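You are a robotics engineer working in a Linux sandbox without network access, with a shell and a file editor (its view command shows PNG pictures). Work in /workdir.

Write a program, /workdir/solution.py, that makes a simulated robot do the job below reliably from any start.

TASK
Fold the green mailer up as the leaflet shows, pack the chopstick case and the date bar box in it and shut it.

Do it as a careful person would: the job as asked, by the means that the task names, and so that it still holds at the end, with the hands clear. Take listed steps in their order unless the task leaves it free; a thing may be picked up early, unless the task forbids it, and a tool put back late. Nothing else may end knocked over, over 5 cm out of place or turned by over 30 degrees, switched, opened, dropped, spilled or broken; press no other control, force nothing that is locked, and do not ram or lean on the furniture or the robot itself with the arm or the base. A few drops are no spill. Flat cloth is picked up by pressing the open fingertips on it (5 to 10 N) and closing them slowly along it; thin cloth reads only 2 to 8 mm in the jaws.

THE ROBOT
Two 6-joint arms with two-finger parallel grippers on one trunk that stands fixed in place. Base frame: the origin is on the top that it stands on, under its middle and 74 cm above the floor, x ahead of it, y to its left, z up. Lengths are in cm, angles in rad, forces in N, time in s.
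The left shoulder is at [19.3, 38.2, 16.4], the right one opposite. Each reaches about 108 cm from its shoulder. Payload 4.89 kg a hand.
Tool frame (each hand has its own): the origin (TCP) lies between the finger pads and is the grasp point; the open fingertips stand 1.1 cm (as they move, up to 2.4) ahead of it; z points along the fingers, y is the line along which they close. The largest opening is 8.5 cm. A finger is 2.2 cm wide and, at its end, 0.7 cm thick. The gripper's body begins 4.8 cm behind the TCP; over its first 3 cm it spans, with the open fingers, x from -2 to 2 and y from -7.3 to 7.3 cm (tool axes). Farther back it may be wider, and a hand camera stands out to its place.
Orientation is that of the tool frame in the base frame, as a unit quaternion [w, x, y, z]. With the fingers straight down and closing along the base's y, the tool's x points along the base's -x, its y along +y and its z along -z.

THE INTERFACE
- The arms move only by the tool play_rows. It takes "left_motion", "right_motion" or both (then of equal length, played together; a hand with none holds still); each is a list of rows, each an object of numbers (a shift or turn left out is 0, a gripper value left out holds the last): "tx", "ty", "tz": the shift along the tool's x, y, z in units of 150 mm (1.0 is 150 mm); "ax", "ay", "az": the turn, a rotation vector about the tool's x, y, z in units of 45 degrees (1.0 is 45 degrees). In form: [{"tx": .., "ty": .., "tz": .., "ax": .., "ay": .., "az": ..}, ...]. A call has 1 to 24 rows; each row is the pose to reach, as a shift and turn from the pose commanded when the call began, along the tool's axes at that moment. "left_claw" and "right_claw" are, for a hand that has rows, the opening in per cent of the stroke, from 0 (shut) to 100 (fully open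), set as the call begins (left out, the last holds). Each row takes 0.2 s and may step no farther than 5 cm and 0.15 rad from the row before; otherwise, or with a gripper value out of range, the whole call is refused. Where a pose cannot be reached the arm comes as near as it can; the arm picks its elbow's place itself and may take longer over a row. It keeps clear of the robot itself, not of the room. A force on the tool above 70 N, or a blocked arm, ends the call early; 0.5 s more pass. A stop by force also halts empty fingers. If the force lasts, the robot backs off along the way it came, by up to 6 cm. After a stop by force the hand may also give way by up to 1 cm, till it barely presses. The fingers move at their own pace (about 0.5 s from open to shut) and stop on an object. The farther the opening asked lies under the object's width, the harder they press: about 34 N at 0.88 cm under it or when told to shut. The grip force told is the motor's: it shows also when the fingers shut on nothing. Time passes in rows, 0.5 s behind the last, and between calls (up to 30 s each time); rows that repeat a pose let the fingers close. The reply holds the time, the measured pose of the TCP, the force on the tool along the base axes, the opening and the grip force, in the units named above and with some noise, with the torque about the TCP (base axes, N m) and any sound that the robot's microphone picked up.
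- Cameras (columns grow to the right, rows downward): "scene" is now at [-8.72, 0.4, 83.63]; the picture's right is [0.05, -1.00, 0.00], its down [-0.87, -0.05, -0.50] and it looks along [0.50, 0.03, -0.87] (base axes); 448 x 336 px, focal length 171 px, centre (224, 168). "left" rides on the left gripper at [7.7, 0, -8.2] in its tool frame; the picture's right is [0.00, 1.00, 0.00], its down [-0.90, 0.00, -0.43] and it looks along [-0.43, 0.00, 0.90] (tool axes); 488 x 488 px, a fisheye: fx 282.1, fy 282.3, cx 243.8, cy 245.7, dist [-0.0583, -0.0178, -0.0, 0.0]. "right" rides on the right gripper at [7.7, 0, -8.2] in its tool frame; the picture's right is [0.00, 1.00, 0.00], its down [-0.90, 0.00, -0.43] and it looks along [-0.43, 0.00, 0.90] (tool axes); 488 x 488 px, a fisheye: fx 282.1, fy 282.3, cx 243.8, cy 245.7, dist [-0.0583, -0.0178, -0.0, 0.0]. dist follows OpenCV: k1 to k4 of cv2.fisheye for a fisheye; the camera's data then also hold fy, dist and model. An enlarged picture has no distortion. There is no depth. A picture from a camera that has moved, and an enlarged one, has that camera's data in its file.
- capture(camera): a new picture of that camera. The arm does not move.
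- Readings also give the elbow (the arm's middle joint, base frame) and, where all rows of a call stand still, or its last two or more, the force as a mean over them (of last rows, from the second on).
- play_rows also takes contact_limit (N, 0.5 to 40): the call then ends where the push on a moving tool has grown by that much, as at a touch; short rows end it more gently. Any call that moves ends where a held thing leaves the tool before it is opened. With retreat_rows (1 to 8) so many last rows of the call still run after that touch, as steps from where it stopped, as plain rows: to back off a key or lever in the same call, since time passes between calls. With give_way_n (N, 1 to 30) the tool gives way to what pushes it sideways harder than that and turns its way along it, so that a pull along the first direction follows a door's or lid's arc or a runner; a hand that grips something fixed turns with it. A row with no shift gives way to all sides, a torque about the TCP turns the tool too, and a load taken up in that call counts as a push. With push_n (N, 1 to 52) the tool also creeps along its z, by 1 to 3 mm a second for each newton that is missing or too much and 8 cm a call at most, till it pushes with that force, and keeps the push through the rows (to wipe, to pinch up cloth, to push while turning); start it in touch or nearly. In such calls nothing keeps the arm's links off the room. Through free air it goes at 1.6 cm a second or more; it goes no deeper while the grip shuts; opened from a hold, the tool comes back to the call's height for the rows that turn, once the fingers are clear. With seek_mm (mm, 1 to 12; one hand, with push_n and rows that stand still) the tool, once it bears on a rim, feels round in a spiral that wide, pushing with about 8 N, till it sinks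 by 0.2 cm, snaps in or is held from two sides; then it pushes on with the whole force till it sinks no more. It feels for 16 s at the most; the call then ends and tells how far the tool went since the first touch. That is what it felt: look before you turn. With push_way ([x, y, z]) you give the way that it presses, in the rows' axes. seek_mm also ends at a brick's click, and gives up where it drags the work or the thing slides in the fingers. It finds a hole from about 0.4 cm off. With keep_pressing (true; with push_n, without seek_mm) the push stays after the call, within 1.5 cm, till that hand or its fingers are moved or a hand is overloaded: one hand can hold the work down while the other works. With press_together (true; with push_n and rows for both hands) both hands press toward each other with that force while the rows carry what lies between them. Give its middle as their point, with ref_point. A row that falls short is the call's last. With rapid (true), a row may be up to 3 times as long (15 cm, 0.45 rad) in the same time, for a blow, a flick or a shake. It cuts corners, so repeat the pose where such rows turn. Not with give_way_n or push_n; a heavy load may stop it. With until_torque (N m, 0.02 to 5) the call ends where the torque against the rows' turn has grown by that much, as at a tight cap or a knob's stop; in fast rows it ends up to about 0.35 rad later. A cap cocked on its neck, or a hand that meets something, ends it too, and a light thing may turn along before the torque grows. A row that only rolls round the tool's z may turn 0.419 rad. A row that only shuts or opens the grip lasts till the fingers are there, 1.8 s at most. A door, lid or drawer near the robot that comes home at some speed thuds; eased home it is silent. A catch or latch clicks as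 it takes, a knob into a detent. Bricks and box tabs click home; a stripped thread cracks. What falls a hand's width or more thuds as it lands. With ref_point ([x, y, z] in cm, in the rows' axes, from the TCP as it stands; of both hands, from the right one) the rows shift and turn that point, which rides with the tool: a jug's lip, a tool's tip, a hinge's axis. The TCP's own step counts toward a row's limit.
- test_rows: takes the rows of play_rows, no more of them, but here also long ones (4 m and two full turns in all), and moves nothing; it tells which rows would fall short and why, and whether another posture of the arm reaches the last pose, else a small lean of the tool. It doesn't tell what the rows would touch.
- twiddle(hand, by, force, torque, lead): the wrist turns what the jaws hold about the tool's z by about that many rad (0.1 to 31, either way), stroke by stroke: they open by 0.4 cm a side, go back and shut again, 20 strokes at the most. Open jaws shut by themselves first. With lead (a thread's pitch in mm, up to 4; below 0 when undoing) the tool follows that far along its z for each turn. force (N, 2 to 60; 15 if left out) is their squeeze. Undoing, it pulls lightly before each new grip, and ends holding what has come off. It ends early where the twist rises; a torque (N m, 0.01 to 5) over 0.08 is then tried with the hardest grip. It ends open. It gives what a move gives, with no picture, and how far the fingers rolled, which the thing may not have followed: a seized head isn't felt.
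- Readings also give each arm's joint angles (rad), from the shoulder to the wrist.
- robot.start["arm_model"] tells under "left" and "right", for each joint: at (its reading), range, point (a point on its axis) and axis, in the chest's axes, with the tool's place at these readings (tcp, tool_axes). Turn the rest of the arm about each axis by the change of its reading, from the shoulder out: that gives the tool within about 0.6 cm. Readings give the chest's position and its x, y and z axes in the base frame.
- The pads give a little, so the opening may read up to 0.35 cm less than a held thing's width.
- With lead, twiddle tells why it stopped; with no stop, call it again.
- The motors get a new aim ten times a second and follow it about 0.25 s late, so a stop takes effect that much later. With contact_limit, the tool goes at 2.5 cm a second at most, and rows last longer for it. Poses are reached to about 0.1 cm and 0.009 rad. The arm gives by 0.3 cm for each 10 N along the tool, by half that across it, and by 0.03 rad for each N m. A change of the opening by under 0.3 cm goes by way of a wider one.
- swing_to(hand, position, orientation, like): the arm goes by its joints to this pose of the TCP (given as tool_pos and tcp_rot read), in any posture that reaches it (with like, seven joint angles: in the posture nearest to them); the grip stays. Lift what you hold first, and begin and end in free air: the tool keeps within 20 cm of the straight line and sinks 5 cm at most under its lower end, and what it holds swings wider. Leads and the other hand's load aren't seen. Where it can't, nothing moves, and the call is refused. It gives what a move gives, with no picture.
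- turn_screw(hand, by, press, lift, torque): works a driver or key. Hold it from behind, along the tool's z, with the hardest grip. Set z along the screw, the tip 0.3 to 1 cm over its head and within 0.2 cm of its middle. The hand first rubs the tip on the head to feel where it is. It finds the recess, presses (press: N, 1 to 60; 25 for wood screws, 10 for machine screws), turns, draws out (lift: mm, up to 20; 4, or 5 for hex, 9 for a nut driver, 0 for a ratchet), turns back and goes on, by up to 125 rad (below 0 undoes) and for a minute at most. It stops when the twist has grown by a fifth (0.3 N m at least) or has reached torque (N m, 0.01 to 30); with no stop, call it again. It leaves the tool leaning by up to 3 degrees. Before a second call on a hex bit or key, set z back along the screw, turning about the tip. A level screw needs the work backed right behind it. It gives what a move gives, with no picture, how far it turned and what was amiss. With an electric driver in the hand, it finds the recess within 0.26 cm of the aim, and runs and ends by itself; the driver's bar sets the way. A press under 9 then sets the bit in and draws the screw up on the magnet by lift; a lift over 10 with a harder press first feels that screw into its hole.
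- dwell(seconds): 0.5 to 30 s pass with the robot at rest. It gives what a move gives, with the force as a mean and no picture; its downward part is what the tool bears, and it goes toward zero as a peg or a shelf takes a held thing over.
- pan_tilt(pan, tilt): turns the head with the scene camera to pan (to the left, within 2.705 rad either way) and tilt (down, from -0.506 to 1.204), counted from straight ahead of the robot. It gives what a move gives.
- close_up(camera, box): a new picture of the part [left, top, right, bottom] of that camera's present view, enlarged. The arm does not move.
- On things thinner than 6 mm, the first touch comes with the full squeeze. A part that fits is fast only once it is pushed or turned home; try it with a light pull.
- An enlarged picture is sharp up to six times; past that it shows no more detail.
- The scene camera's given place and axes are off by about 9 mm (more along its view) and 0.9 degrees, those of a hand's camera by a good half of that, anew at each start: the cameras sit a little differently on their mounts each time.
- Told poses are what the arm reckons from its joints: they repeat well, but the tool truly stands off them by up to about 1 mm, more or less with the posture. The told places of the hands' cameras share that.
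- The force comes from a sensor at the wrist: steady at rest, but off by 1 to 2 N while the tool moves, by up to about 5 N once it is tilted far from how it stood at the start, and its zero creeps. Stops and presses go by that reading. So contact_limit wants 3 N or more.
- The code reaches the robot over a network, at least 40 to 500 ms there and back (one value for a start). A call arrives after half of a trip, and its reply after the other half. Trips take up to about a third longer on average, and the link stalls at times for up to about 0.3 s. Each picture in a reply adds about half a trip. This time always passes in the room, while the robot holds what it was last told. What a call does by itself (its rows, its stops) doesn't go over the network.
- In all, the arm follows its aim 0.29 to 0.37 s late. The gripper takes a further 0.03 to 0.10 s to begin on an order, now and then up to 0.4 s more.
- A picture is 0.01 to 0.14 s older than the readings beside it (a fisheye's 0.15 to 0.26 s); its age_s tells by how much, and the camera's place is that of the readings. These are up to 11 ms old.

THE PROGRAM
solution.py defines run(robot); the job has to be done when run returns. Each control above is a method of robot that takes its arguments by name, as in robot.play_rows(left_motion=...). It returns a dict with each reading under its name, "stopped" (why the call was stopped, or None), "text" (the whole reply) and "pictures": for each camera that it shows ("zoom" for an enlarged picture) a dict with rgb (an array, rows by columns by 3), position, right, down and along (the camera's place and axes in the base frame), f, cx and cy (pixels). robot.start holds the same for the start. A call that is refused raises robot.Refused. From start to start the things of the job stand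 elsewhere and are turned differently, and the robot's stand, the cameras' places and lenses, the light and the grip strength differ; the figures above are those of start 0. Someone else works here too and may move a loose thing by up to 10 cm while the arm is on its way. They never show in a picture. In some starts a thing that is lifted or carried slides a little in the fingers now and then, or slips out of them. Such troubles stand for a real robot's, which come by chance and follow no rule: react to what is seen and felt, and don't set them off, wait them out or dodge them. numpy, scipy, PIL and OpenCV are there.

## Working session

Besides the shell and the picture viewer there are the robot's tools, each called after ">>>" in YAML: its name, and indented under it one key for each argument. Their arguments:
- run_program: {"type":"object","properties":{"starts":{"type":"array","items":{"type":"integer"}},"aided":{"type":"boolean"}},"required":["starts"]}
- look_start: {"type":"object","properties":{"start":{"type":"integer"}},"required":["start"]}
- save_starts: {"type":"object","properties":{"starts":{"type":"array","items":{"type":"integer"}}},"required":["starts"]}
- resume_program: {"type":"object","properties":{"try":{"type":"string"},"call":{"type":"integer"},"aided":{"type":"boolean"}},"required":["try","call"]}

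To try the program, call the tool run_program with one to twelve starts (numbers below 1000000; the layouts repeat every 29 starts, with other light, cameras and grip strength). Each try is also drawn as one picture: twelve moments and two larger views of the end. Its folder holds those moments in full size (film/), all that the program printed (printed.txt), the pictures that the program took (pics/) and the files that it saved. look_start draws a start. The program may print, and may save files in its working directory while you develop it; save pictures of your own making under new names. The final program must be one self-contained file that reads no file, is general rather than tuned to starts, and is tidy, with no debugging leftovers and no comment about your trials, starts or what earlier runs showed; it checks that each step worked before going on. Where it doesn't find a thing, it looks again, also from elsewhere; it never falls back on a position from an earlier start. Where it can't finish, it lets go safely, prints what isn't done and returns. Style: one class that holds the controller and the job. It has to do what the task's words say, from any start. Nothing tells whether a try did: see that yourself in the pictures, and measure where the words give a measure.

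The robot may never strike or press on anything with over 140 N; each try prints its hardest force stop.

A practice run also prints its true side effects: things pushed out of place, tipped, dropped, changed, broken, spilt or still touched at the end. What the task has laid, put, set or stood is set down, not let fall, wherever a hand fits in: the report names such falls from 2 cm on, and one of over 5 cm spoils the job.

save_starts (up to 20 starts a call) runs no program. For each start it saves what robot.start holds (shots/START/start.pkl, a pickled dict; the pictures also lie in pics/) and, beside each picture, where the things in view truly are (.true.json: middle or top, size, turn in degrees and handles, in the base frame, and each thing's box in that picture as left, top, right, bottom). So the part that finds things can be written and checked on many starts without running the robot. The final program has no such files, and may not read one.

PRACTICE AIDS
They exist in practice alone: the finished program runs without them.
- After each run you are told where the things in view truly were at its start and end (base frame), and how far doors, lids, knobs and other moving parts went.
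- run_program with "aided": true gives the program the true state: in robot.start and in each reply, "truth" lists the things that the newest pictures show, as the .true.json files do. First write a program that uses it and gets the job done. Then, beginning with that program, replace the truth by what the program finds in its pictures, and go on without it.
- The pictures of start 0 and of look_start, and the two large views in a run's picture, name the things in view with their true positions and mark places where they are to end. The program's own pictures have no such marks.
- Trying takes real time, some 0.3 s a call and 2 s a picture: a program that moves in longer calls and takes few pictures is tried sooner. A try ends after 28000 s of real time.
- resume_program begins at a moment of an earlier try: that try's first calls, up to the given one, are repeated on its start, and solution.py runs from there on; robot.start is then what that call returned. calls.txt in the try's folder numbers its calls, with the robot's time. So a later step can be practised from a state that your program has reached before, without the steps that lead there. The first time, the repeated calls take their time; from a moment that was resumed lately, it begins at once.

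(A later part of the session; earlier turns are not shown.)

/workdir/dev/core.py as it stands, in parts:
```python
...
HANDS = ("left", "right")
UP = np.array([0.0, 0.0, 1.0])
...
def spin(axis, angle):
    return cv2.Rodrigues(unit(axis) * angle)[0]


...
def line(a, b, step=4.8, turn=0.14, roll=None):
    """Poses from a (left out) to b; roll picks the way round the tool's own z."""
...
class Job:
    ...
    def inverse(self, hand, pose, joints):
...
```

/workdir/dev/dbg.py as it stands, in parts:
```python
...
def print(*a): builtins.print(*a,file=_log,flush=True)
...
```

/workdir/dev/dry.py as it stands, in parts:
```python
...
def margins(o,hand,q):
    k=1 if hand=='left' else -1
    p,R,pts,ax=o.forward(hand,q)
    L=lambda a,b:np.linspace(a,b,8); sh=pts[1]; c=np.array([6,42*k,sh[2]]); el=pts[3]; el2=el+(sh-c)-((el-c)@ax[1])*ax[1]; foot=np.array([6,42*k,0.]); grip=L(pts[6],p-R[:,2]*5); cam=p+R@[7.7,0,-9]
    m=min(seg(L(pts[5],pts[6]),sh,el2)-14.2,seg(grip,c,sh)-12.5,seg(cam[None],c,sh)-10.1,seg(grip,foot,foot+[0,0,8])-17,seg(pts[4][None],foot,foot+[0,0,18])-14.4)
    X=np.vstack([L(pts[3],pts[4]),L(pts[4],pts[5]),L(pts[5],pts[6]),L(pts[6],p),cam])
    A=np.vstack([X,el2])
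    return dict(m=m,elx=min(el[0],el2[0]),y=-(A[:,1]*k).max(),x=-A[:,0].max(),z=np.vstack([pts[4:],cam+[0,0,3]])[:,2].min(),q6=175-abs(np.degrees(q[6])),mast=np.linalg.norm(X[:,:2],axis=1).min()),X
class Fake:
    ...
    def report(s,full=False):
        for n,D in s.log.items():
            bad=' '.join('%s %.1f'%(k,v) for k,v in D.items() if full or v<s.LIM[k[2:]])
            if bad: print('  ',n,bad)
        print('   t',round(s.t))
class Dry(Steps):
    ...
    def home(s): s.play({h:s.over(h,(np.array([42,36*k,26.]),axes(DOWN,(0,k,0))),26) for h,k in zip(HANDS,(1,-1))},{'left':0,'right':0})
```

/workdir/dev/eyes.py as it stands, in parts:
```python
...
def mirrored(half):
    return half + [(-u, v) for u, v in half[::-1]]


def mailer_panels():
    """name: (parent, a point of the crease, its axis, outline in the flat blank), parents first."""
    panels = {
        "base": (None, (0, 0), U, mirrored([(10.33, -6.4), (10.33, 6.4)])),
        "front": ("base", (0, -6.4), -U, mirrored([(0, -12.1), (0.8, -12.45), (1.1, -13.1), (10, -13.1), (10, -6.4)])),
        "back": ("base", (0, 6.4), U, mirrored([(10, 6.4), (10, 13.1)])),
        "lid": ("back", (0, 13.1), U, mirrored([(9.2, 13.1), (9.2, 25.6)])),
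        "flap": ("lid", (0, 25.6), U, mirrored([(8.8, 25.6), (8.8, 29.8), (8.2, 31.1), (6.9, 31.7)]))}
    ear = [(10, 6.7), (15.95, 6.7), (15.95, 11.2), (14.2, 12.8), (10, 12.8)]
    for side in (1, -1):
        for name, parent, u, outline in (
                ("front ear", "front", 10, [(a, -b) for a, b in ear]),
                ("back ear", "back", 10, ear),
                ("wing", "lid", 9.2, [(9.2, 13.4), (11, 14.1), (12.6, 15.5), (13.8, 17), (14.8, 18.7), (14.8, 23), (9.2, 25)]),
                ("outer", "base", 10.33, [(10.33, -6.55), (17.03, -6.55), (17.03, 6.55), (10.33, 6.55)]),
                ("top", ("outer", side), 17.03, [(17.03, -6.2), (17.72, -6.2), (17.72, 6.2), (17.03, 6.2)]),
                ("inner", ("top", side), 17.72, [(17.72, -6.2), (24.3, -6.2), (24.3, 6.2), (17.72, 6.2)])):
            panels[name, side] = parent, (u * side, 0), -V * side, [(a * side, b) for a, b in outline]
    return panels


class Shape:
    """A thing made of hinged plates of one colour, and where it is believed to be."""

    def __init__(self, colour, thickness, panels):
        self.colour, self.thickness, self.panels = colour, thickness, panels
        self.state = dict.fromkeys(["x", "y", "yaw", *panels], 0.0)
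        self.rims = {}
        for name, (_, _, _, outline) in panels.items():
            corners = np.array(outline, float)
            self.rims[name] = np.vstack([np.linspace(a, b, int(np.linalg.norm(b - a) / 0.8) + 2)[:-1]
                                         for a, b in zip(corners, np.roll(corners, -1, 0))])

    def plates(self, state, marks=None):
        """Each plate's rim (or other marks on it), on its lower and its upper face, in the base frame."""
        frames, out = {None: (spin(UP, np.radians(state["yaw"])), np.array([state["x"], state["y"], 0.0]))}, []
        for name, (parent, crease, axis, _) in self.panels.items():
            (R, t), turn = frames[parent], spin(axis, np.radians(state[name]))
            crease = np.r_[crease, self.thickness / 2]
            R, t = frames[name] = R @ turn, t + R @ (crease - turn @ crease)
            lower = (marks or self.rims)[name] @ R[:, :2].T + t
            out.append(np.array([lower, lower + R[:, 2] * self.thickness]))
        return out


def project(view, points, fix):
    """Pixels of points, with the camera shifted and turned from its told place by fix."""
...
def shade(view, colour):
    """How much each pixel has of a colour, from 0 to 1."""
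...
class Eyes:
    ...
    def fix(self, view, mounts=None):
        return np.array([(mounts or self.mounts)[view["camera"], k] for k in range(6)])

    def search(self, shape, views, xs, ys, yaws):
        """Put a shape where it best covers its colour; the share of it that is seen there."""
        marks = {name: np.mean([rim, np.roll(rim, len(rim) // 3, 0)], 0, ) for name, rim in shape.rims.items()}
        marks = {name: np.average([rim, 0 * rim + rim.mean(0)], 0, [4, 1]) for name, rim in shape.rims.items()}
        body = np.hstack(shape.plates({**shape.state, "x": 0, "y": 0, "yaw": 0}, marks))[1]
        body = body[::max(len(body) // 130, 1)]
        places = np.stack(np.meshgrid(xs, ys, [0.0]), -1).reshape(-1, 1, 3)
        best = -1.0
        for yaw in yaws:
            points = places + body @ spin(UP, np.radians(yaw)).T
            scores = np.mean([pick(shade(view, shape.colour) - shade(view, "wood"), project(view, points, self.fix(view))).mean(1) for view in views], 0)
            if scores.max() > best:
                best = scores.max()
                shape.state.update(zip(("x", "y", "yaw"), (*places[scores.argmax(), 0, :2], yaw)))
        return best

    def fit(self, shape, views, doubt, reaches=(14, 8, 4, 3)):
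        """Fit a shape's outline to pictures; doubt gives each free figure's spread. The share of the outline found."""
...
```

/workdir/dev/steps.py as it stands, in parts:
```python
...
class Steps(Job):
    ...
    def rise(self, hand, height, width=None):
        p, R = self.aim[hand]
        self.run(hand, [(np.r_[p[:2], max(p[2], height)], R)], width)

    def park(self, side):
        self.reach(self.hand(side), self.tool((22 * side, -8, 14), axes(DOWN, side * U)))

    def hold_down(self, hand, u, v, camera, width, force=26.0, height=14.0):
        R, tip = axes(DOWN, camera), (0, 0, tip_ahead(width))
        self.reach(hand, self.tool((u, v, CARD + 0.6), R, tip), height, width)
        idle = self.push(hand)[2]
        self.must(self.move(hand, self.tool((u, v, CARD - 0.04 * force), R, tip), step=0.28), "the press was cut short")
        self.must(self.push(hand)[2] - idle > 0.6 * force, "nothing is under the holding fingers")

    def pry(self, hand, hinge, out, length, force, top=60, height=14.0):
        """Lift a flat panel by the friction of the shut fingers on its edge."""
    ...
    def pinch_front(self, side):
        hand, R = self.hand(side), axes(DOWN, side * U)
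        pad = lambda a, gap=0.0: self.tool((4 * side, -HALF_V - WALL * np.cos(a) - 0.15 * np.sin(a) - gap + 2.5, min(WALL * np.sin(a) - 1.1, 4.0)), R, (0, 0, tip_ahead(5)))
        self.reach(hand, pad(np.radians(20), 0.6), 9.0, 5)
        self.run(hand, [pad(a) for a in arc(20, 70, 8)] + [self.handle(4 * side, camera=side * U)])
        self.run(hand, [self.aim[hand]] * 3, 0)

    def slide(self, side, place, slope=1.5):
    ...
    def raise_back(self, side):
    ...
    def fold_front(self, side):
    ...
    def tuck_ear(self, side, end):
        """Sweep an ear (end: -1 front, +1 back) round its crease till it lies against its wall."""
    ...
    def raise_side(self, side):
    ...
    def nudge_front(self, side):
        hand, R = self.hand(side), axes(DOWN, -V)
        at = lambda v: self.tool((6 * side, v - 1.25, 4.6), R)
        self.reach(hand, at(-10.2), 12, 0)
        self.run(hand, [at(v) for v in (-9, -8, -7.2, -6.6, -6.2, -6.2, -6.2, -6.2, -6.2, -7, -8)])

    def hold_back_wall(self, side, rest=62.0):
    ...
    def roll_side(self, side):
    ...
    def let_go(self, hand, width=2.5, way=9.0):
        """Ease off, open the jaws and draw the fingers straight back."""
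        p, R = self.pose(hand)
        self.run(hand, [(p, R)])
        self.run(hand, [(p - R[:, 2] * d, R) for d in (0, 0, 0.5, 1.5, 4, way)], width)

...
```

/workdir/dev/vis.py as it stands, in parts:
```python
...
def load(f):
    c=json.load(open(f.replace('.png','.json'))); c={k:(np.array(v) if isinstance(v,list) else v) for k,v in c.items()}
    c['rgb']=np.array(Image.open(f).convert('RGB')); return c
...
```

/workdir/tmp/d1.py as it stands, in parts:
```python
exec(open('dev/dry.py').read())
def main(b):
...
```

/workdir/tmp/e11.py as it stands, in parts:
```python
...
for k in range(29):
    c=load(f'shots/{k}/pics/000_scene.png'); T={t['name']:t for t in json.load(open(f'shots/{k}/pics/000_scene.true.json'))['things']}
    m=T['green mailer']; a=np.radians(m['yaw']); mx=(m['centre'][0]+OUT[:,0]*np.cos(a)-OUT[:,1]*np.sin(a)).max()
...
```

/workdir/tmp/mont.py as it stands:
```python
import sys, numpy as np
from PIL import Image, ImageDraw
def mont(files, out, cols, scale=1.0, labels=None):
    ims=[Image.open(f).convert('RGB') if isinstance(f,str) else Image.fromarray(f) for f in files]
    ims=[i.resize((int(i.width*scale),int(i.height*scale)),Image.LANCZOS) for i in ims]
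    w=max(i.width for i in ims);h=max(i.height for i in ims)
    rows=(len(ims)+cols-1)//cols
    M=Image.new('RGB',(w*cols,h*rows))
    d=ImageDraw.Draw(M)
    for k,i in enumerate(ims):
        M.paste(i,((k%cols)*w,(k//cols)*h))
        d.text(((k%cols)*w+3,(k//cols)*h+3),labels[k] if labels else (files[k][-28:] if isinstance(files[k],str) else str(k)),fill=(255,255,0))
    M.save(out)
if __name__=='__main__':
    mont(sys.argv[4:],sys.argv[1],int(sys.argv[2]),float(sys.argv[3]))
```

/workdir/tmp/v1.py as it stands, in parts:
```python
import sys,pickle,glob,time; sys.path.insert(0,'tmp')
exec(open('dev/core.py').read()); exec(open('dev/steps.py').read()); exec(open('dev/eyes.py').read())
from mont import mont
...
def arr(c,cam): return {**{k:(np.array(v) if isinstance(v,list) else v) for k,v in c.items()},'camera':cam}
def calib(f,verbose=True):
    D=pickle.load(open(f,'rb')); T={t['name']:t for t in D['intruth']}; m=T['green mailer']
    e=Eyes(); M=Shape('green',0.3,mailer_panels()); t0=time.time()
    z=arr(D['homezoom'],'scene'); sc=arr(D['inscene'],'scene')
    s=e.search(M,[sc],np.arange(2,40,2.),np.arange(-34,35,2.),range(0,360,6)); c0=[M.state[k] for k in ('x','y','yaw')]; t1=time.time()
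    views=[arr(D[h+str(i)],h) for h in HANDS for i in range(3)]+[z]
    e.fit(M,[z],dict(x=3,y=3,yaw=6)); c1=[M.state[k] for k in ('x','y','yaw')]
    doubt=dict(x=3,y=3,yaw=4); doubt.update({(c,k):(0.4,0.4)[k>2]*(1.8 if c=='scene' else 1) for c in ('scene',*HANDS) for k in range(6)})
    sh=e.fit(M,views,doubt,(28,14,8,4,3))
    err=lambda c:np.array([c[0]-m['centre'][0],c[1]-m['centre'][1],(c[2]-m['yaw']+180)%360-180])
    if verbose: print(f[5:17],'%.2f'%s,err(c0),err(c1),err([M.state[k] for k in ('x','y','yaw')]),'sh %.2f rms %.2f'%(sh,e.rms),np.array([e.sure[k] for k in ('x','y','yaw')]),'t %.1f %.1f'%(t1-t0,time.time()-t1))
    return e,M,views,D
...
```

```bash
cd /workdir; cat > tmp/v2.py <<'E'
exec(open('tmp/v1.py').read().split("if __name__")[0])
R=pickle.load(open('tmp/cal.pkl','rb')); s=30
u=np.arange(0,26,1/s); v=np.arange(33,-14.5,-1/s); UU,VV=np.meshgrid(u,v); acc=np.zeros(UU.shape); W=acc+1e-3
for mounts,st,f in R:
    D=pickle.load(open(f,'rb')); e=Eyes(); e.mounts=mounts
    for h in HANDS:
      for i in range(3):
        c=arr(D[h+str(i)],h)
        for sg in (1,-1):
            P=np.stack([UU*sg,VV,UU*0+0.25],-1)@spin(UP,np.radians(st['yaw'])).T+[st['x'],st['y'],0]
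            p=project(c,P,e.fix(c)).astype(np.float32); g=cv2.remap(shade(c,'green'),p[...,0],p[...,1],1); w=cv2.remap(shade(c,'wood'),p[...,0],p[...,1],1)
            k=(31/np.linalg.norm(P-c['position'],axis=-1))**8
            acc+=g*k; W+=np.clip(g+w,0,1)*k
G=acc/W; im=np.dstack([G*80+120*(1-G),G*170+110*(1-G),G*90+100*(1-G)]).astype(np.uint8)
for n,(p,_,_,o) in mailer_panels().items():
    cv2.polylines(im,[np.int32([((a)*s,(33-b)*s) for a,b in o])],True,(255,0,0),1)
from PIL import Image
Image.fromarray(np.hstack([im[:720],im[-720:]])).save('tmp/m.png')
C=max(cv2.findContours((G>0.5).astype(np.uint8),cv2.RETR_EXTERNAL,cv2.CHAIN_APPROX_NONE)[0],key=len)
A=cv2.approxPolyDP(C,2.2,True)[:,0]; print([(round(a/s,2),round(33-b/s,2)) for a,b in A.tolist()])
E
python3 tmp/v2.py
```

```text
[(0.0, 31.8), (0.0, -12.1), (0.57, -12.27), (0.9, -12.6), (1.1, -13.03), (1.43, -13.17), (9.83, -13.17), (10.57, -12.93), (13.53, -12.73), (15.8, -11.53), (16.0, -11.27), (16.03, -7.4), (15.8, -6.87), (15.87, -6.7), (16.93, -6.6), (17.33, -6.23), (17.6, -6.17), (23.9, -5.93), (24.23, -5.77), (24.33, -4.83), (24.53, -4.4), (24.53, -2.47), (24.3, -1.6), (24.3, 1.6), (24.53, 2.4), (24.53, 4.37), (24.33, 4.87), (24.3, 5.6), (24.2, 5.8), (23.97, 5.9), (17.6, 6.13), (17.3, 6.23), (16.87, 6.6), (15.93, 6.67), (15.83, 6.77), (16.03, 7.37), (16.03, 11.1), (15.93, 11.4), (13.47, 12.77), (10.37, 13.0), (9.8, 13.4), (9.87, 13.53), (11.23, 14.17), (12.67, 15.4), (14.03, 17.17), (14.8, 18.43), (15.0, 18.97), (15.0, 22.5), (14.93, 22.93), (14.53, 23.2), (9.67, 24.9), (9.3, 25.17), (9.2, 25.6), (8.77, 25.93), (8.7, 26.13), (8.7, 29.63), (8.57, 30.33), (8.2, 31.0), (7.57, 31.5), (6.67, 31.77)]
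```

View /workdir/tmp/m.png

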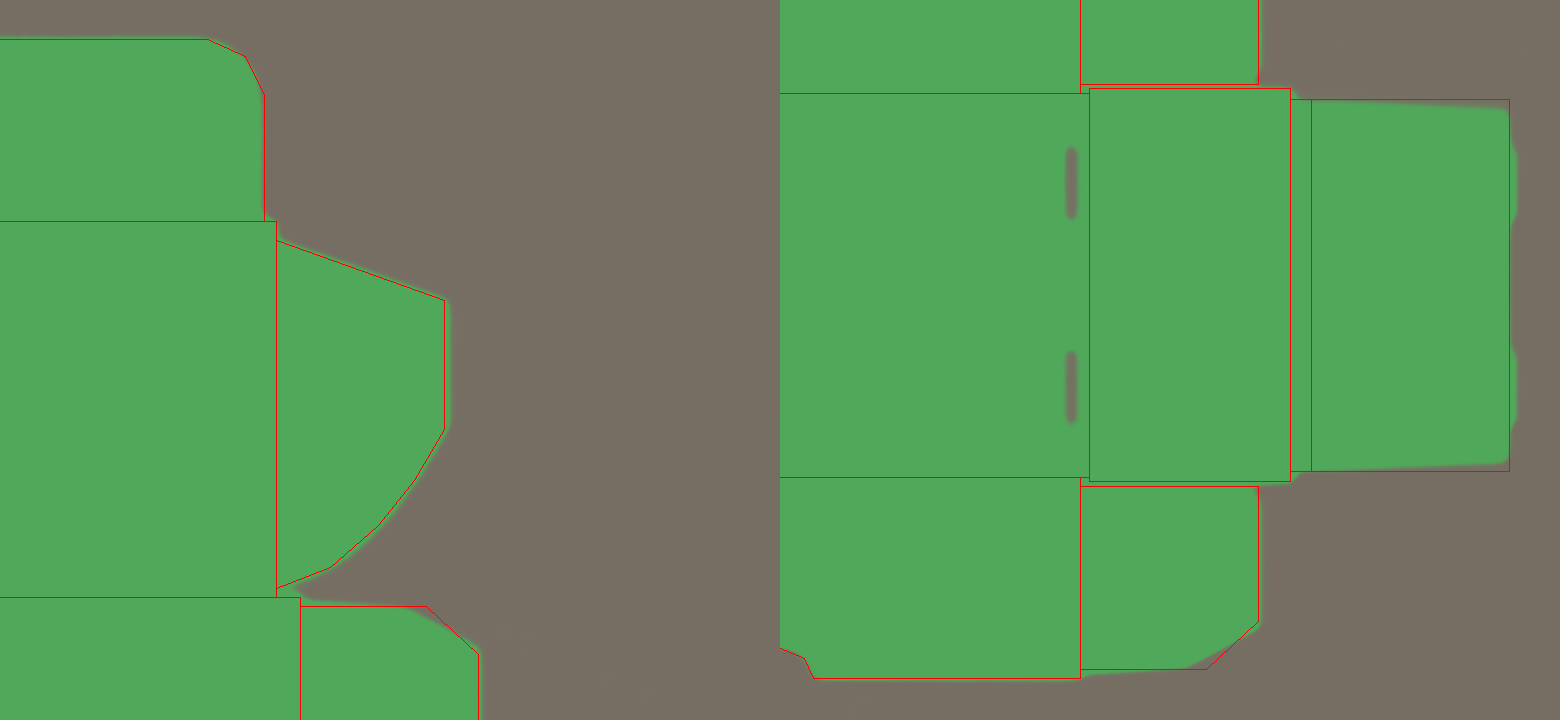

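```bash
cd /workdir; python3 - <<'E'
s=open('dev/eyes.py').read()
s=s.replace("ear = [(10, 6.7), (15.95, 6.7), (15.95, 11.2), (14.2, 12.8), (10, 12.8)]","ear = [(10, 6.75), (15.95, 6.75), (15.95, 11.4), (13.5, 12.7), (10, 12.95)]")
s=s.replace("[(9.2, 13.4), (11, 14.1), (12.6, 15.5), (13.8, 17), (14.8, 18.7), (14.8, 23), (9.2, 25)]","[(9.2, 13.35), (11.2, 14.25), (12.6, 15.45), (13.9, 17.1), (14.9, 18.8), (14.9, 23), (9.2, 25)]")
s=s.replace("[(17.72, -6.2), (24.3, -6.2), (24.3, 6.2), (17.72, 6.2)]","[(17.72, -6.1), (24.27, -5.85), (24.27, 5.85), (17.72, 6.1)]")
s=s.replace("(17.03, -6.2), (17.72, -6.2), (17.72, 6.2), (17.03, 6.2)","(17.03, -6.1), (17.72, -6.1), (17.72, 6.1), (17.03, 6.1)")
s=s.replace("(8.8, 25.6), (8.8, 29.8), (8.2, 31.1), (6.9, 31.7)","(8.7, 25.6), (8.7, 29.8), (8.1, 31.1), (6.7, 31.7)")
s=s.replace("        marks = {name: np.mean([rim, np.roll(rim, len(rim) // 3, 0)], 0, ) for name, rim in shape.rims.items()}\n","")
s=s.replace("class Shape:",'''def block(length, width):
    return {"body": (None, (0, 0), U, mirrored([(length / 2, -width / 2), (length / 2, width / 2)]))}


class Shape:''')
open('dev/eyes.py','w').write(s)
E
python3 tmp/v1.py | head -12 | cut -c1-120
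cat > tmp/v3.py <<'E'
exec(open('tmp/v1.py').read().split("if __name__")[0])
for mounts,st,f in pickle.load(open('tmp/cal.pkl','rb')):
    D=pickle.load(open(f,'rb')); e=Eyes(); e.mounts=mounts; T={t['name']:t for t in D['intruth']}
    for n,col,sz in (('chopstick case','red',(14,3.4,1.9)),('date bar box','yellow',(10.5,4.6,2.0))):
        t=T[n]; I=Shape(col,sz[2],block(*sz[:2])); h=HANDS[t['centre'][1]<0]; o=[]
        err=lambda:np.array([I.state['x']-t['centre'][0],I.state['y']-t['centre'][1],(I.state['yaw']-t['yaw']+90)%180-90])
        for v in (arr(D['inscene'],'scene'),arr(D['item'+h],h)):
            t0=time.time(); s=e.search(I,[v],np.arange(-6,48,1.2),np.arange(-72,72,1.2),range(0,180,12)); sh=e.fit(I,[v],dict(x=2,y=2,yaw=10),(8,4,3))
            o+=['| %.2f'%s,err(),'%.2f'%sh]
        print(f[9:16],col[0],*o,'%.1f'%(time.time()-t0))
E
python3 tmp/v3.py
```

```text
037_start0/d 0.91 [ 0.7 -0.1 -1. ] [ 1.46 -0.06 -1.11] [0.09 0.05 0.03] sh 0.85 rms 0.29 [0.01 0.01 0.02] t 0.3 0.8
037_start1/d 0.92 [ 1.3 -1.2 -2. ] [ 2.13 -1.45 -0.51] [ 0.09 -0.14  0.04] sh 0.81 rms 0.31 [0.01 0.01 0.05] t 0.3 0.8
037_start11/ 0.74 [-0.2 -0.9  1. ] [-0.73  0.24  0.69] [-0.07 -0.14  0.76] sh 0.83 rms 0.35 [0.01 0.01 0.03] t 0.3 0.8
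037_start12/ 0.69 [-0.9 -0.6  1. ] [0.05 0.19 0.73] [-0.06  0.13 -0.28] sh 0.84 rms 0.29 [0.01 0.01 0.02] t 0.3 0.8
037_start15/ 0.79 [ 0.  -2.6 -3. ] [-0.1  -1.91 -0.68] [-0.11  0.07 -0.03] sh 0.77 rms 0.30 [0.01 0.02 0.05] t 0.3 0.8
037_start18/ 0.92 [ 1.4 -1.7  1. ] [ 1.11 -1.39  0.51] [-0.11 -0.06  0.08] sh 0.89 rms 0.30 [0.01 0.01 0.03] t 0.3 0.8
037_start23/ 0.68 [ 0.4 -0.7 -2. ] [-0.05 -0.57  0.65] [-0.14 -0.11 -0.07] sh 0.77 rms 0.34 [0.02 0.02 0.07] t 0.3 0.8
037_start25/ 0.79 [-0.1  0.  -3. ] [ 0.21 -1.14 -0.29] [-0.04  0.17 -0.24] sh 0.79 rms 0.34 [0.01 0.02 0.05] t 0.3 0.8
037_start26/ 0.88 [ 0.4 -1.8 -2. ] [ 0.62 -0.78 -0.5 ] [0.02 0.05 0.57] sh 0.79 rms 0.28 [0.01 0.01 0.02] t 0.3 0.8
037_start3/d 0.77 [-0.8  0.7  3. ] [-0.63  0.63  0.73] [-0.08 -0.14 -0.1 ] sh 0.74 rms 0.29 [0.01 0.01 0.03] t 0.3 0.7
037_start7/d 0.79 [-1.1 -0.2 -1. ] [-1.12 -0.06 -0.3 ] [-0.06 -0.02 -0.02] sh 0.82 rms 0.28 [0.01 0.01 0.03] t 0.3 0.8
037_start9/d 0.90 [-0.8  0.8  2. ] [-0.7   0.64  0.54] [0.03 0.07 0.14] sh 0.81 rms 0.28 [0.01 0.01 0.03] t 0.3 0.8
start0/ r | 0.84 [-0.12 -0.22 -0.63] 0.97 | 1.00 [-0.01  0.01 -0.57] 1.00 0.3
start0/ y | 0.42 [-0.09  0.23  1.57] 1.00 | 1.00 [ 0.06  0.15 -0.54] 1.00 0.3
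start1/ r | 0.82 [ 0.26 -0.32  0.12] 1.00 | 0.99 [ 0.08 -0.14  0.57] 1.00 0.3
start1/ y | 0.85 [-0.39 -0.26 -0.83] 1.00 | 0.96 [ 0.13  0.12 -1.13] 0.81 0.3
start11 r | 0.73 [-0.07 -0.42  1.05] 1.00 | 0.98 [-0.16 -0.05  0.43] 1.00 0.3
start11 y | 0.76 [-0.65  0.3  -0.71] 1.00 | 1.00 [-0.22 -0.07 -0.14] 1.00 0.2
start12 r | 0.64 [-0.31  0.11  0.73] 0.74 | 0.70 [-0.2   0.13 -0.29] 0.80 0.3
start12 y | 0.19 [-0.37  0.61  1.18] 0.94 | 0.99 [0.03 0.03 0.19] 1.00 0.2
start15 r | 0.92 [-0.05  0.18  0.48] 1.00 | 0.74 [-0.3  -0.03  0.78] 0.81 0.3
start15 y | 0.94 [-0.16  0.14  0.9 ] 1.00 | 0.35 [-0.04  0.14 -0.16] 0.67 0.3
start18 r | 0.98 [0.04 0.09 0.63] 1.00 | 0.98 [ 0.19 -0.14  0.6 ] 1.00 0.3
start18 y | 0.84 [-0.54 -0.16 -0.61] 1.00 | 0.96 [-0.1  -0.08  0.03] 1.00 0.3
start23 r | 0.87 [-0.12  0.2   0.21] 1.00 | 0.31 [-0.17 -0.03 -0.57] 0.55 0.3
start23 y | 1.00 [ 0.15 -0.15 -0.46] 1.00 | 0.83 [ 0.34 -0.14  2.35] 1.00 0.3
start25 r | 0.94 [ 0.29  0.23 -1.23] 1.00 | 0.48 [0.13 0.17 0.17] 1.00 0.3
start25 y | 0.93 [-0.02 -0.08  0.17] 1.00 | 1.00 [-0.02  0.1  -0.3 ] 1.00 0.2
start26 r | 0.72 [-0.1  -0.05  0.45] 0.87 | 0.99 [-0.19  0.08 -0.08] 1.00 0.3
start26 y | 0.00 [ -37.7 -105.7  -55. ] 0.00 | 0.96 [-0.22  0.01  0.48] 1.00 0.3
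start3/ r | 0.70 [ 0.04  0.05 -0.01] 1.00 | 0.96 [-0.07  0.02  0.27] 1.00 0.3
start3/ y | 0.85 [-0.55 -0.03  0.91] 1.00 | 1.00 [-0.09 -0.11  0.27] 1.00 0.3
start7/ r | 0.98 [-0.04 -0.34  0.25] 1.00 | 0.86 [-0.09 -0.15  0.3 ] 1.00 0.3
start7/ y | 0.54 [-0.66  0.09 -0.48] 0.66 | 0.49 [ 4.65  0.36 -2.84] 0.54 0.3
start9/ r | 0.54 [-0.25  0.11 -0.07] 0.96 | 0.96 [-0.21  0.25 -0.86] 0.95 0.3
start9/ y | 0.61 [ 0.14 -1.15 -0.61] 0.85 | 1.00 [-0.11  0.12 -0.4 ] 1.00 0.3
numpy/_core/fromnumeric.py:3860: RuntimeWarning: Mean of empty slice.
  return _methods._mean(a, axis=axis, dtype=dtype,
numpy/_core/_methods.py:144: RuntimeWarning: invalid value encountered in scalar divide
  ret = ret.dtype.type(ret / rcount)
```

```bash
cd /workdir; cat tmp/d1.py; cat > tmp/d6.py <<'E'
exec(open('dev/dry.py').read())
import json
def truth(k): return {t['name']:t for t in json.load(open(f'shots/{k}/pics/000_scene.true.json'))['things']}
P=np.array([30,0,np.pi/2])
def main(b,full):
    b.home(); b.hold_down('left',3.5,2.2,U,6); b.pry('right',(2.5,-6.4,0),-V,6.7,12); b.pinch_front(-1); b.rise('left',14); b.slide(-1,P)
    if not full: return
    b.raise_back(-1); b.slide(-1,P); b.fold_front(-1); b.park(-1); b.park(1)
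    b.hold_down('left',6.5,0,U,7,22); b.tuck_ear(-1,1); b.tuck_ear(-1,-1); b.park(-1); b.park(1); b.hold_down('right',-6.5,0,-U,7,22); b.tuck_ear(1,1); b.tuck_ear(1,-1); b.raise_side(1); b.nudge_front(1); b.park(1); b.rise('right',14); b.hold_back_wall(-1,62); b.roll_side(1); b.let_go('right'); b.raise_side(-1); b.roll_side(-1)
for k in range(29):
    if k in (15,23,25): continue
    r=Fake(k); b=Dry(r); m=truth(k)['green mailer']; b.place=np.array([*m['centre'][:2],np.radians(m['yaw'])]); main(b,k==0); print(k,m['centre'],m['yaw']); r.log.pop('0:home'); r.report()
E
python3 tmp/d6.py 2>&1 | tr -s ' \n' ' ' | sed 's/ t [0-9]* /\n/g'
```

```text
exec(open('dev/dry.py').read())
def main(b):
    b.place=np.array([25.3,2.1,np.radians(79)]); b.home(); P=(30,0,np.pi/2)
    b.hold_down('left',3.5,2.2,U,6); b.pry('right',(2.5,-6.4,0),-V,6.7,12); b.pinch_front(-1); b.rise('left',14)
    b.slide(-1,P); b.raise_back(-1); b.slide(-1,P); b.fold_front(-1); b.park(-1); b.park(1); b.place=np.array(P,float)
    b.hold_down('left',6.5,0,U,7,22); b.tuck_ear(-1,1); b.tuck_ear(-1,-1); b.park(-1); b.park(1)
    b.hold_down('right',-6.5,0,-U,7,22); b.tuck_ear(1,1); b.tuck_ear(1,-1)
    b.raise_side(1); b.nudge_front(1); b.park(1); b.rise('right',14); b.place=np.array(P,float)
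    b.hold_back_wall(-1); b.roll_side(1); b.let_go('right')
    b.raise_side(-1); b.roll_side(-1); b.let_go('right'); b.park(-1); b.let_go('left'); b.park(1); b.place=np.array(P,float)
    b.hold_side(1); b.fold_flap(-1); b.let_go('left',3.5); b.park(1); b.park(-1)
    b.fold_wings(); b.park(-1)
    b.back_stop(1); b.tuck_flap(-1); b.park(-1); b.rise('left',20); b.park(1)
r=Fake(0); main(Dry(r)); r.report()
0 [25.3, 2.1, 0.2] 79.0 2:pry r.other 10.9 3:pinch_front r.other 9.9 4:rise l.other 9.9 5:slide r.other 9.9 6:raise_back l.elx -26.4 l.y -60.9 8:fold_front r.other 9.2 l.elx -24.2 l.y -58.9 l.other 9.2 11:tuck_ear r.m 1.3 14:tuck_ear l.m 1.3
1 [22.7, -14.8, 0.2] 110.0 2:pry r.other 10.9 3:pinch_front r.other 9.8 4:rise l.other 8.0 5:slide r.other 6.1
2 [24.6, -4.5, 0.2] 110.0 2:pry r.other 10.9 3:pinch_front r.other 9.9 4:rise l.other 9.1 5:slide r.other 9.1
3 [18.8, -2.7, 0.2] 117.0 2:pry r.other 10.9 3:pinch_front r.other 9.9 4:rise l.other 9.2 5:slide r.other 9.2
4 [25.6, 5.9, 0.2] 100.0 2:pry r.other 10.9 3:pinch_front r.other 9.9 4:rise l.other 9.9 5:slide r.other 9.9
5 [26.3, -10.4, 0.2] 99.0 2:pry r.other 10.9 3:pinch_front r.other 9.9 4:rise l.other 9.2 5:slide r.other 5.9
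6 [23.7, -9.4, 0.2] 70.0 2:pry r.other 10.9 3:pinch_front r.other 9.9 4:rise l.other 9.9 5:slide r.other 7.3
7 [21.1, -7.8, 0.2] 55.0 2:pry r.other 10.9 3:pinch_front r.other 9.9 4:rise l.other 9.9 5:slide r.other 9.0
8 [26.5, -7.2, 0.2] 83.0 2:pry r.other 10.9 3:pinch_front r.other 9.9 4:rise l.other 9.9 5:slide r.other 7.3
9 [24.8, 11.2, 0.2] 94.0 2:pry r.other 10.9 3:pinch_front r.other 9.9 4:rise l.other 9.9 5:slide r.other 9.9
10 [22.9, 7.7, 0.2] 82.0 2:pry r.other 10.9 3:pinch_front r.other 9.9 4:rise l.other 9.9 5:slide r.other 9.9
11 [26.2, -7.1, 0.2] 113.0 2:pry r.other 10.9 3:pinch_front r.other 9.9 4:rise l.other 8.6 5:slide r.other 7.8
12 [24.9, 0.6, 0.2] 83.0 2:pry r.other 10.9 3:pinch_front r.other 9.9 4:rise l.other 9.9 5:slide r.other 9.9
13 [26.2, 4.2, 0.2] 107.0 2:pry r.other 10.9 3:pinch_front r.other 9.9 4:rise l.other 9.6 5:slide r.other 9.6
14 [25.2, -12.0, 0.2] 98.0 2:pry r.other 10.9 3:pinch_front r.other 9.9 4:rise l.other 9.2 5:slide r.other 5.9
16 [21.5, 2.3, 0.2] 72.0 2:pry r.other 10.9 3:pinch_front r.other 9.9 4:rise l.other 9.9 5:slide r.other 9.9
17 [28.4, -8.7, 0.2] 64.0 2:pry r.other 10.9 3:pinch_front r.other 9.9 4:rise l.other 9.9 5:slide r.other 4.4
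18 [28.6, -6.3, 0.2] 125.0 2:pry r.q6 0.6 r.other 10.1 3:pinch_front r.q6 0.9 r.other 9.8 4:rise l.other 7.4 5:slide r.other 6.4
19 [25.3, 6.0, 0.2] 96.0 2:pry r.other 10.9 3:pinch_front r.other 9.9 4:rise l.other 9.9 5:slide r.other 9.9
20 [23.8, 7.0, 0.2] 107.0 2:pry r.other 10.9 3:pinch_front r.other 9.9 4:rise l.other 9.7 5:slide r.other 9.7
21 [26.3, 6.7, 0.2] 76.0 2:pry r.other 10.9 3:pinch_front r.other 9.9 4:rise l.other 9.9 5:slide r.other 9.9
22 [25.7, -3.5, 0.2] 67.0 2:pry r.other 10.9 3:pinch_front r.other 9.9 4:rise l.other 9.9 5:slide r.other 9.8
24 [24.5, 3.3, 0.2] 106.0 2:pry r.other 10.9 3:pinch_front r.other 9.9 4:rise l.other 9.7 5:slide r.other 9.7
26 [21.6, 3.8, 0.2] 92.0 2:pry r.other 10.9 3:pinch_front r.other 9.9 4:rise l.other 9.9 5:slide r.other 9.9
27 [28.6, -5.1, 0.2] 67.0 2:pry r.other 10.9 3:pinch_front r.other 9.9 4:rise l.other 9.9 5:slide r.other 7.4
28 [23.6, -2.6, 0.2] 62.0 2:pry r.other 10.9 3:pinch_front r.other 9.9 4:rise l.other 9.9 5:slide r.other 9.9
```

```bash
cd /workdir; cat > tmp/d7.py <<'E'
exec(open('dev/dry.py').read())
np.set_printoptions(precision=1,suppress=True,linewidth=200)
P=np.array([30,0,np.pi/2])
r=Fake(0); b=Dry(r); b.place=P.copy()
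orig=b.play
def play(paths,*a,**k):
    out=[]
    for h,path in paths.items():
        q=b.reply[h+'_joint angles']; E=[]; last=b.aim[h]; pp=[]
        for pose in path: pp+=line(last,pose); last=pose
        for p in pp:
            q=b.inverse(h,p,q); M=margins(b,h,q)[0]; E.append((M['elx'],M['y']))
        E=np.array(E); i=E[:,0].argmin()
        if E[:,0].min()<-18 or E[:,1].min()<-56: print(inspect.stack()[1].function,inspect.stack()[2].function,inspect.stack()[3].function,h,'min',E.min(0),'at',i,'/',len(E),pp[i][0],'end',E[-1])
    return orig(paths,*a,**k)
b.play=play
def main(b):
    b.home(); b.hold_down('left',3.5,2.2,U,6); b.pry('right',(2.5,-6.4,0),-V,6.7,12); b.pinch_front(-1); b.rise('left',14); b.slide(-1,P)
    b.raise_back(-1); b.slide(-1,P); b.fold_front(-1); b.park(-1); b.park(1)
main(b)
E
python3 tmp/d7.py
```

```text
home main <module> left min [-10. -71.] at 10 / 13 [40.  41.8 26. ] end [ -8.3 -46.3]
hop reach raise_back left min [-14.5 -60.9] at 9 / 18 [14.6 10.1 20. ] end [ -8.4 -45.8]
run raise_back main left min [-26.4 -60.4] at 1 / 2 [20.4 21.6 14.6] end [-26.4 -60.4]
hop reach hold_down left min [-24.2 -58.9] at 0 / 15 [21.  20.2 14.6] end [  1.9 -36.9]
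```

```bash
cd /workdir; grep -h "outer" -A1 runs/033_start0/log.txt | head -8 | cut -c1-330; grep -h "^  t=" runs/033_start0/log.txt | awk 'NR%6==0' | cut -c1-260 | head -16
```

```text
outer l tip [11.7  -1.1   6.29] err [-0.02 -0.09 -0.11] F [ 1.9 -0.4  0.3] w 0.0
  t=215  M ([30.0, 0.0, 0.2], 90.0, 0) {'bw': 61.0, 'fw': 74.9, 'lbe': 86.4, 'lfe': 91.1, 'rbe': 95.5, 'rfe': 91.3, 'riw': 83.4, 'rlw': 1.2, 'row': 88.5, 'rwt': 10.5}
--
outer r tip [-11.68  -1.     6.28] err [ 0.02 -0.01 -0.12] F [-0.68  0.62 -0.1 ] w 0.0
  t=310  M ([29.5, 0.2, 0.2], 92.0, 0) {'bw': 88.1, 'fw': 85.1, 'liw': 89.0, 'low': 88.2, 'lwt': 11.4, 'rfe': 90.1, 'riw': 87.4, 'rlw': 1.1, 'row': 90.4}
  t=127  M ([29.9, 0.0, 0.2], 90.0, 0) {'fw': 82.4}
  t=215  M ([30.0, 0.0, 0.2], 90.0, 0) {'bw': 61.0, 'fw': 74.9, 'lbe': 86.4, 'lfe': 91.1, 'rbe': 95.5, 'rfe': 91.3, 'riw': 83.4, 'rlw': 1.2, 'row': 88.5, 'rwt': 10.5}
  t=259  M ([29.6, 0.1, 0.2], 92.0, 0) {'bw': 88.1, 'lbe': 89.3, 'lfe': 91.0, 'rfe': 90.0, 'riw': 123.1, 'rlw': 1.2, 'row': 90.5, 'rwt': 56.3}
  t=271  M ([29.6, 0.1, 0.2], 92.0, 0) {'bw': 88.1, 'fw': 84.2, 'lfe': 91.0, 'rfe': 89.6, 'riw': 92.8, 'rlw': 1.2, 'row': 90.0, 'rwt': 87.6}
  t=314  M ([29.5, 0.2, 0.2], 92.0, 0) {'bw': 88.0, 'fw': 85.1, 'liw': 89.0, 'low': 46.5, 'lwt': 11.4, 'rfe': 90.1, 'rlw': 1.1, 'row': 90.4}
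  t=340  M ([29.6, 0.1, 0.2], 92.0, 0) {'bw': 88.1, 'fw': 85.5, 'lfe': 89.6, 'liw': 109.3, 'low': 89.9, 'lwt': 69.4, 'rfe': 89.5, 'rlw': 1.1, 'row': 89.6}
  t=379  M ([29.5, 0.1, 0.2], 92.0, 0) {'bw': 88.0, 'fw': 85.5, 'lfe': 89.5, 'low': 89.6, 'lid': 1.6, 'rfe': 89.5, 'rlw': 1.1, 'row': 89.6, 'tf': 99.7}
```

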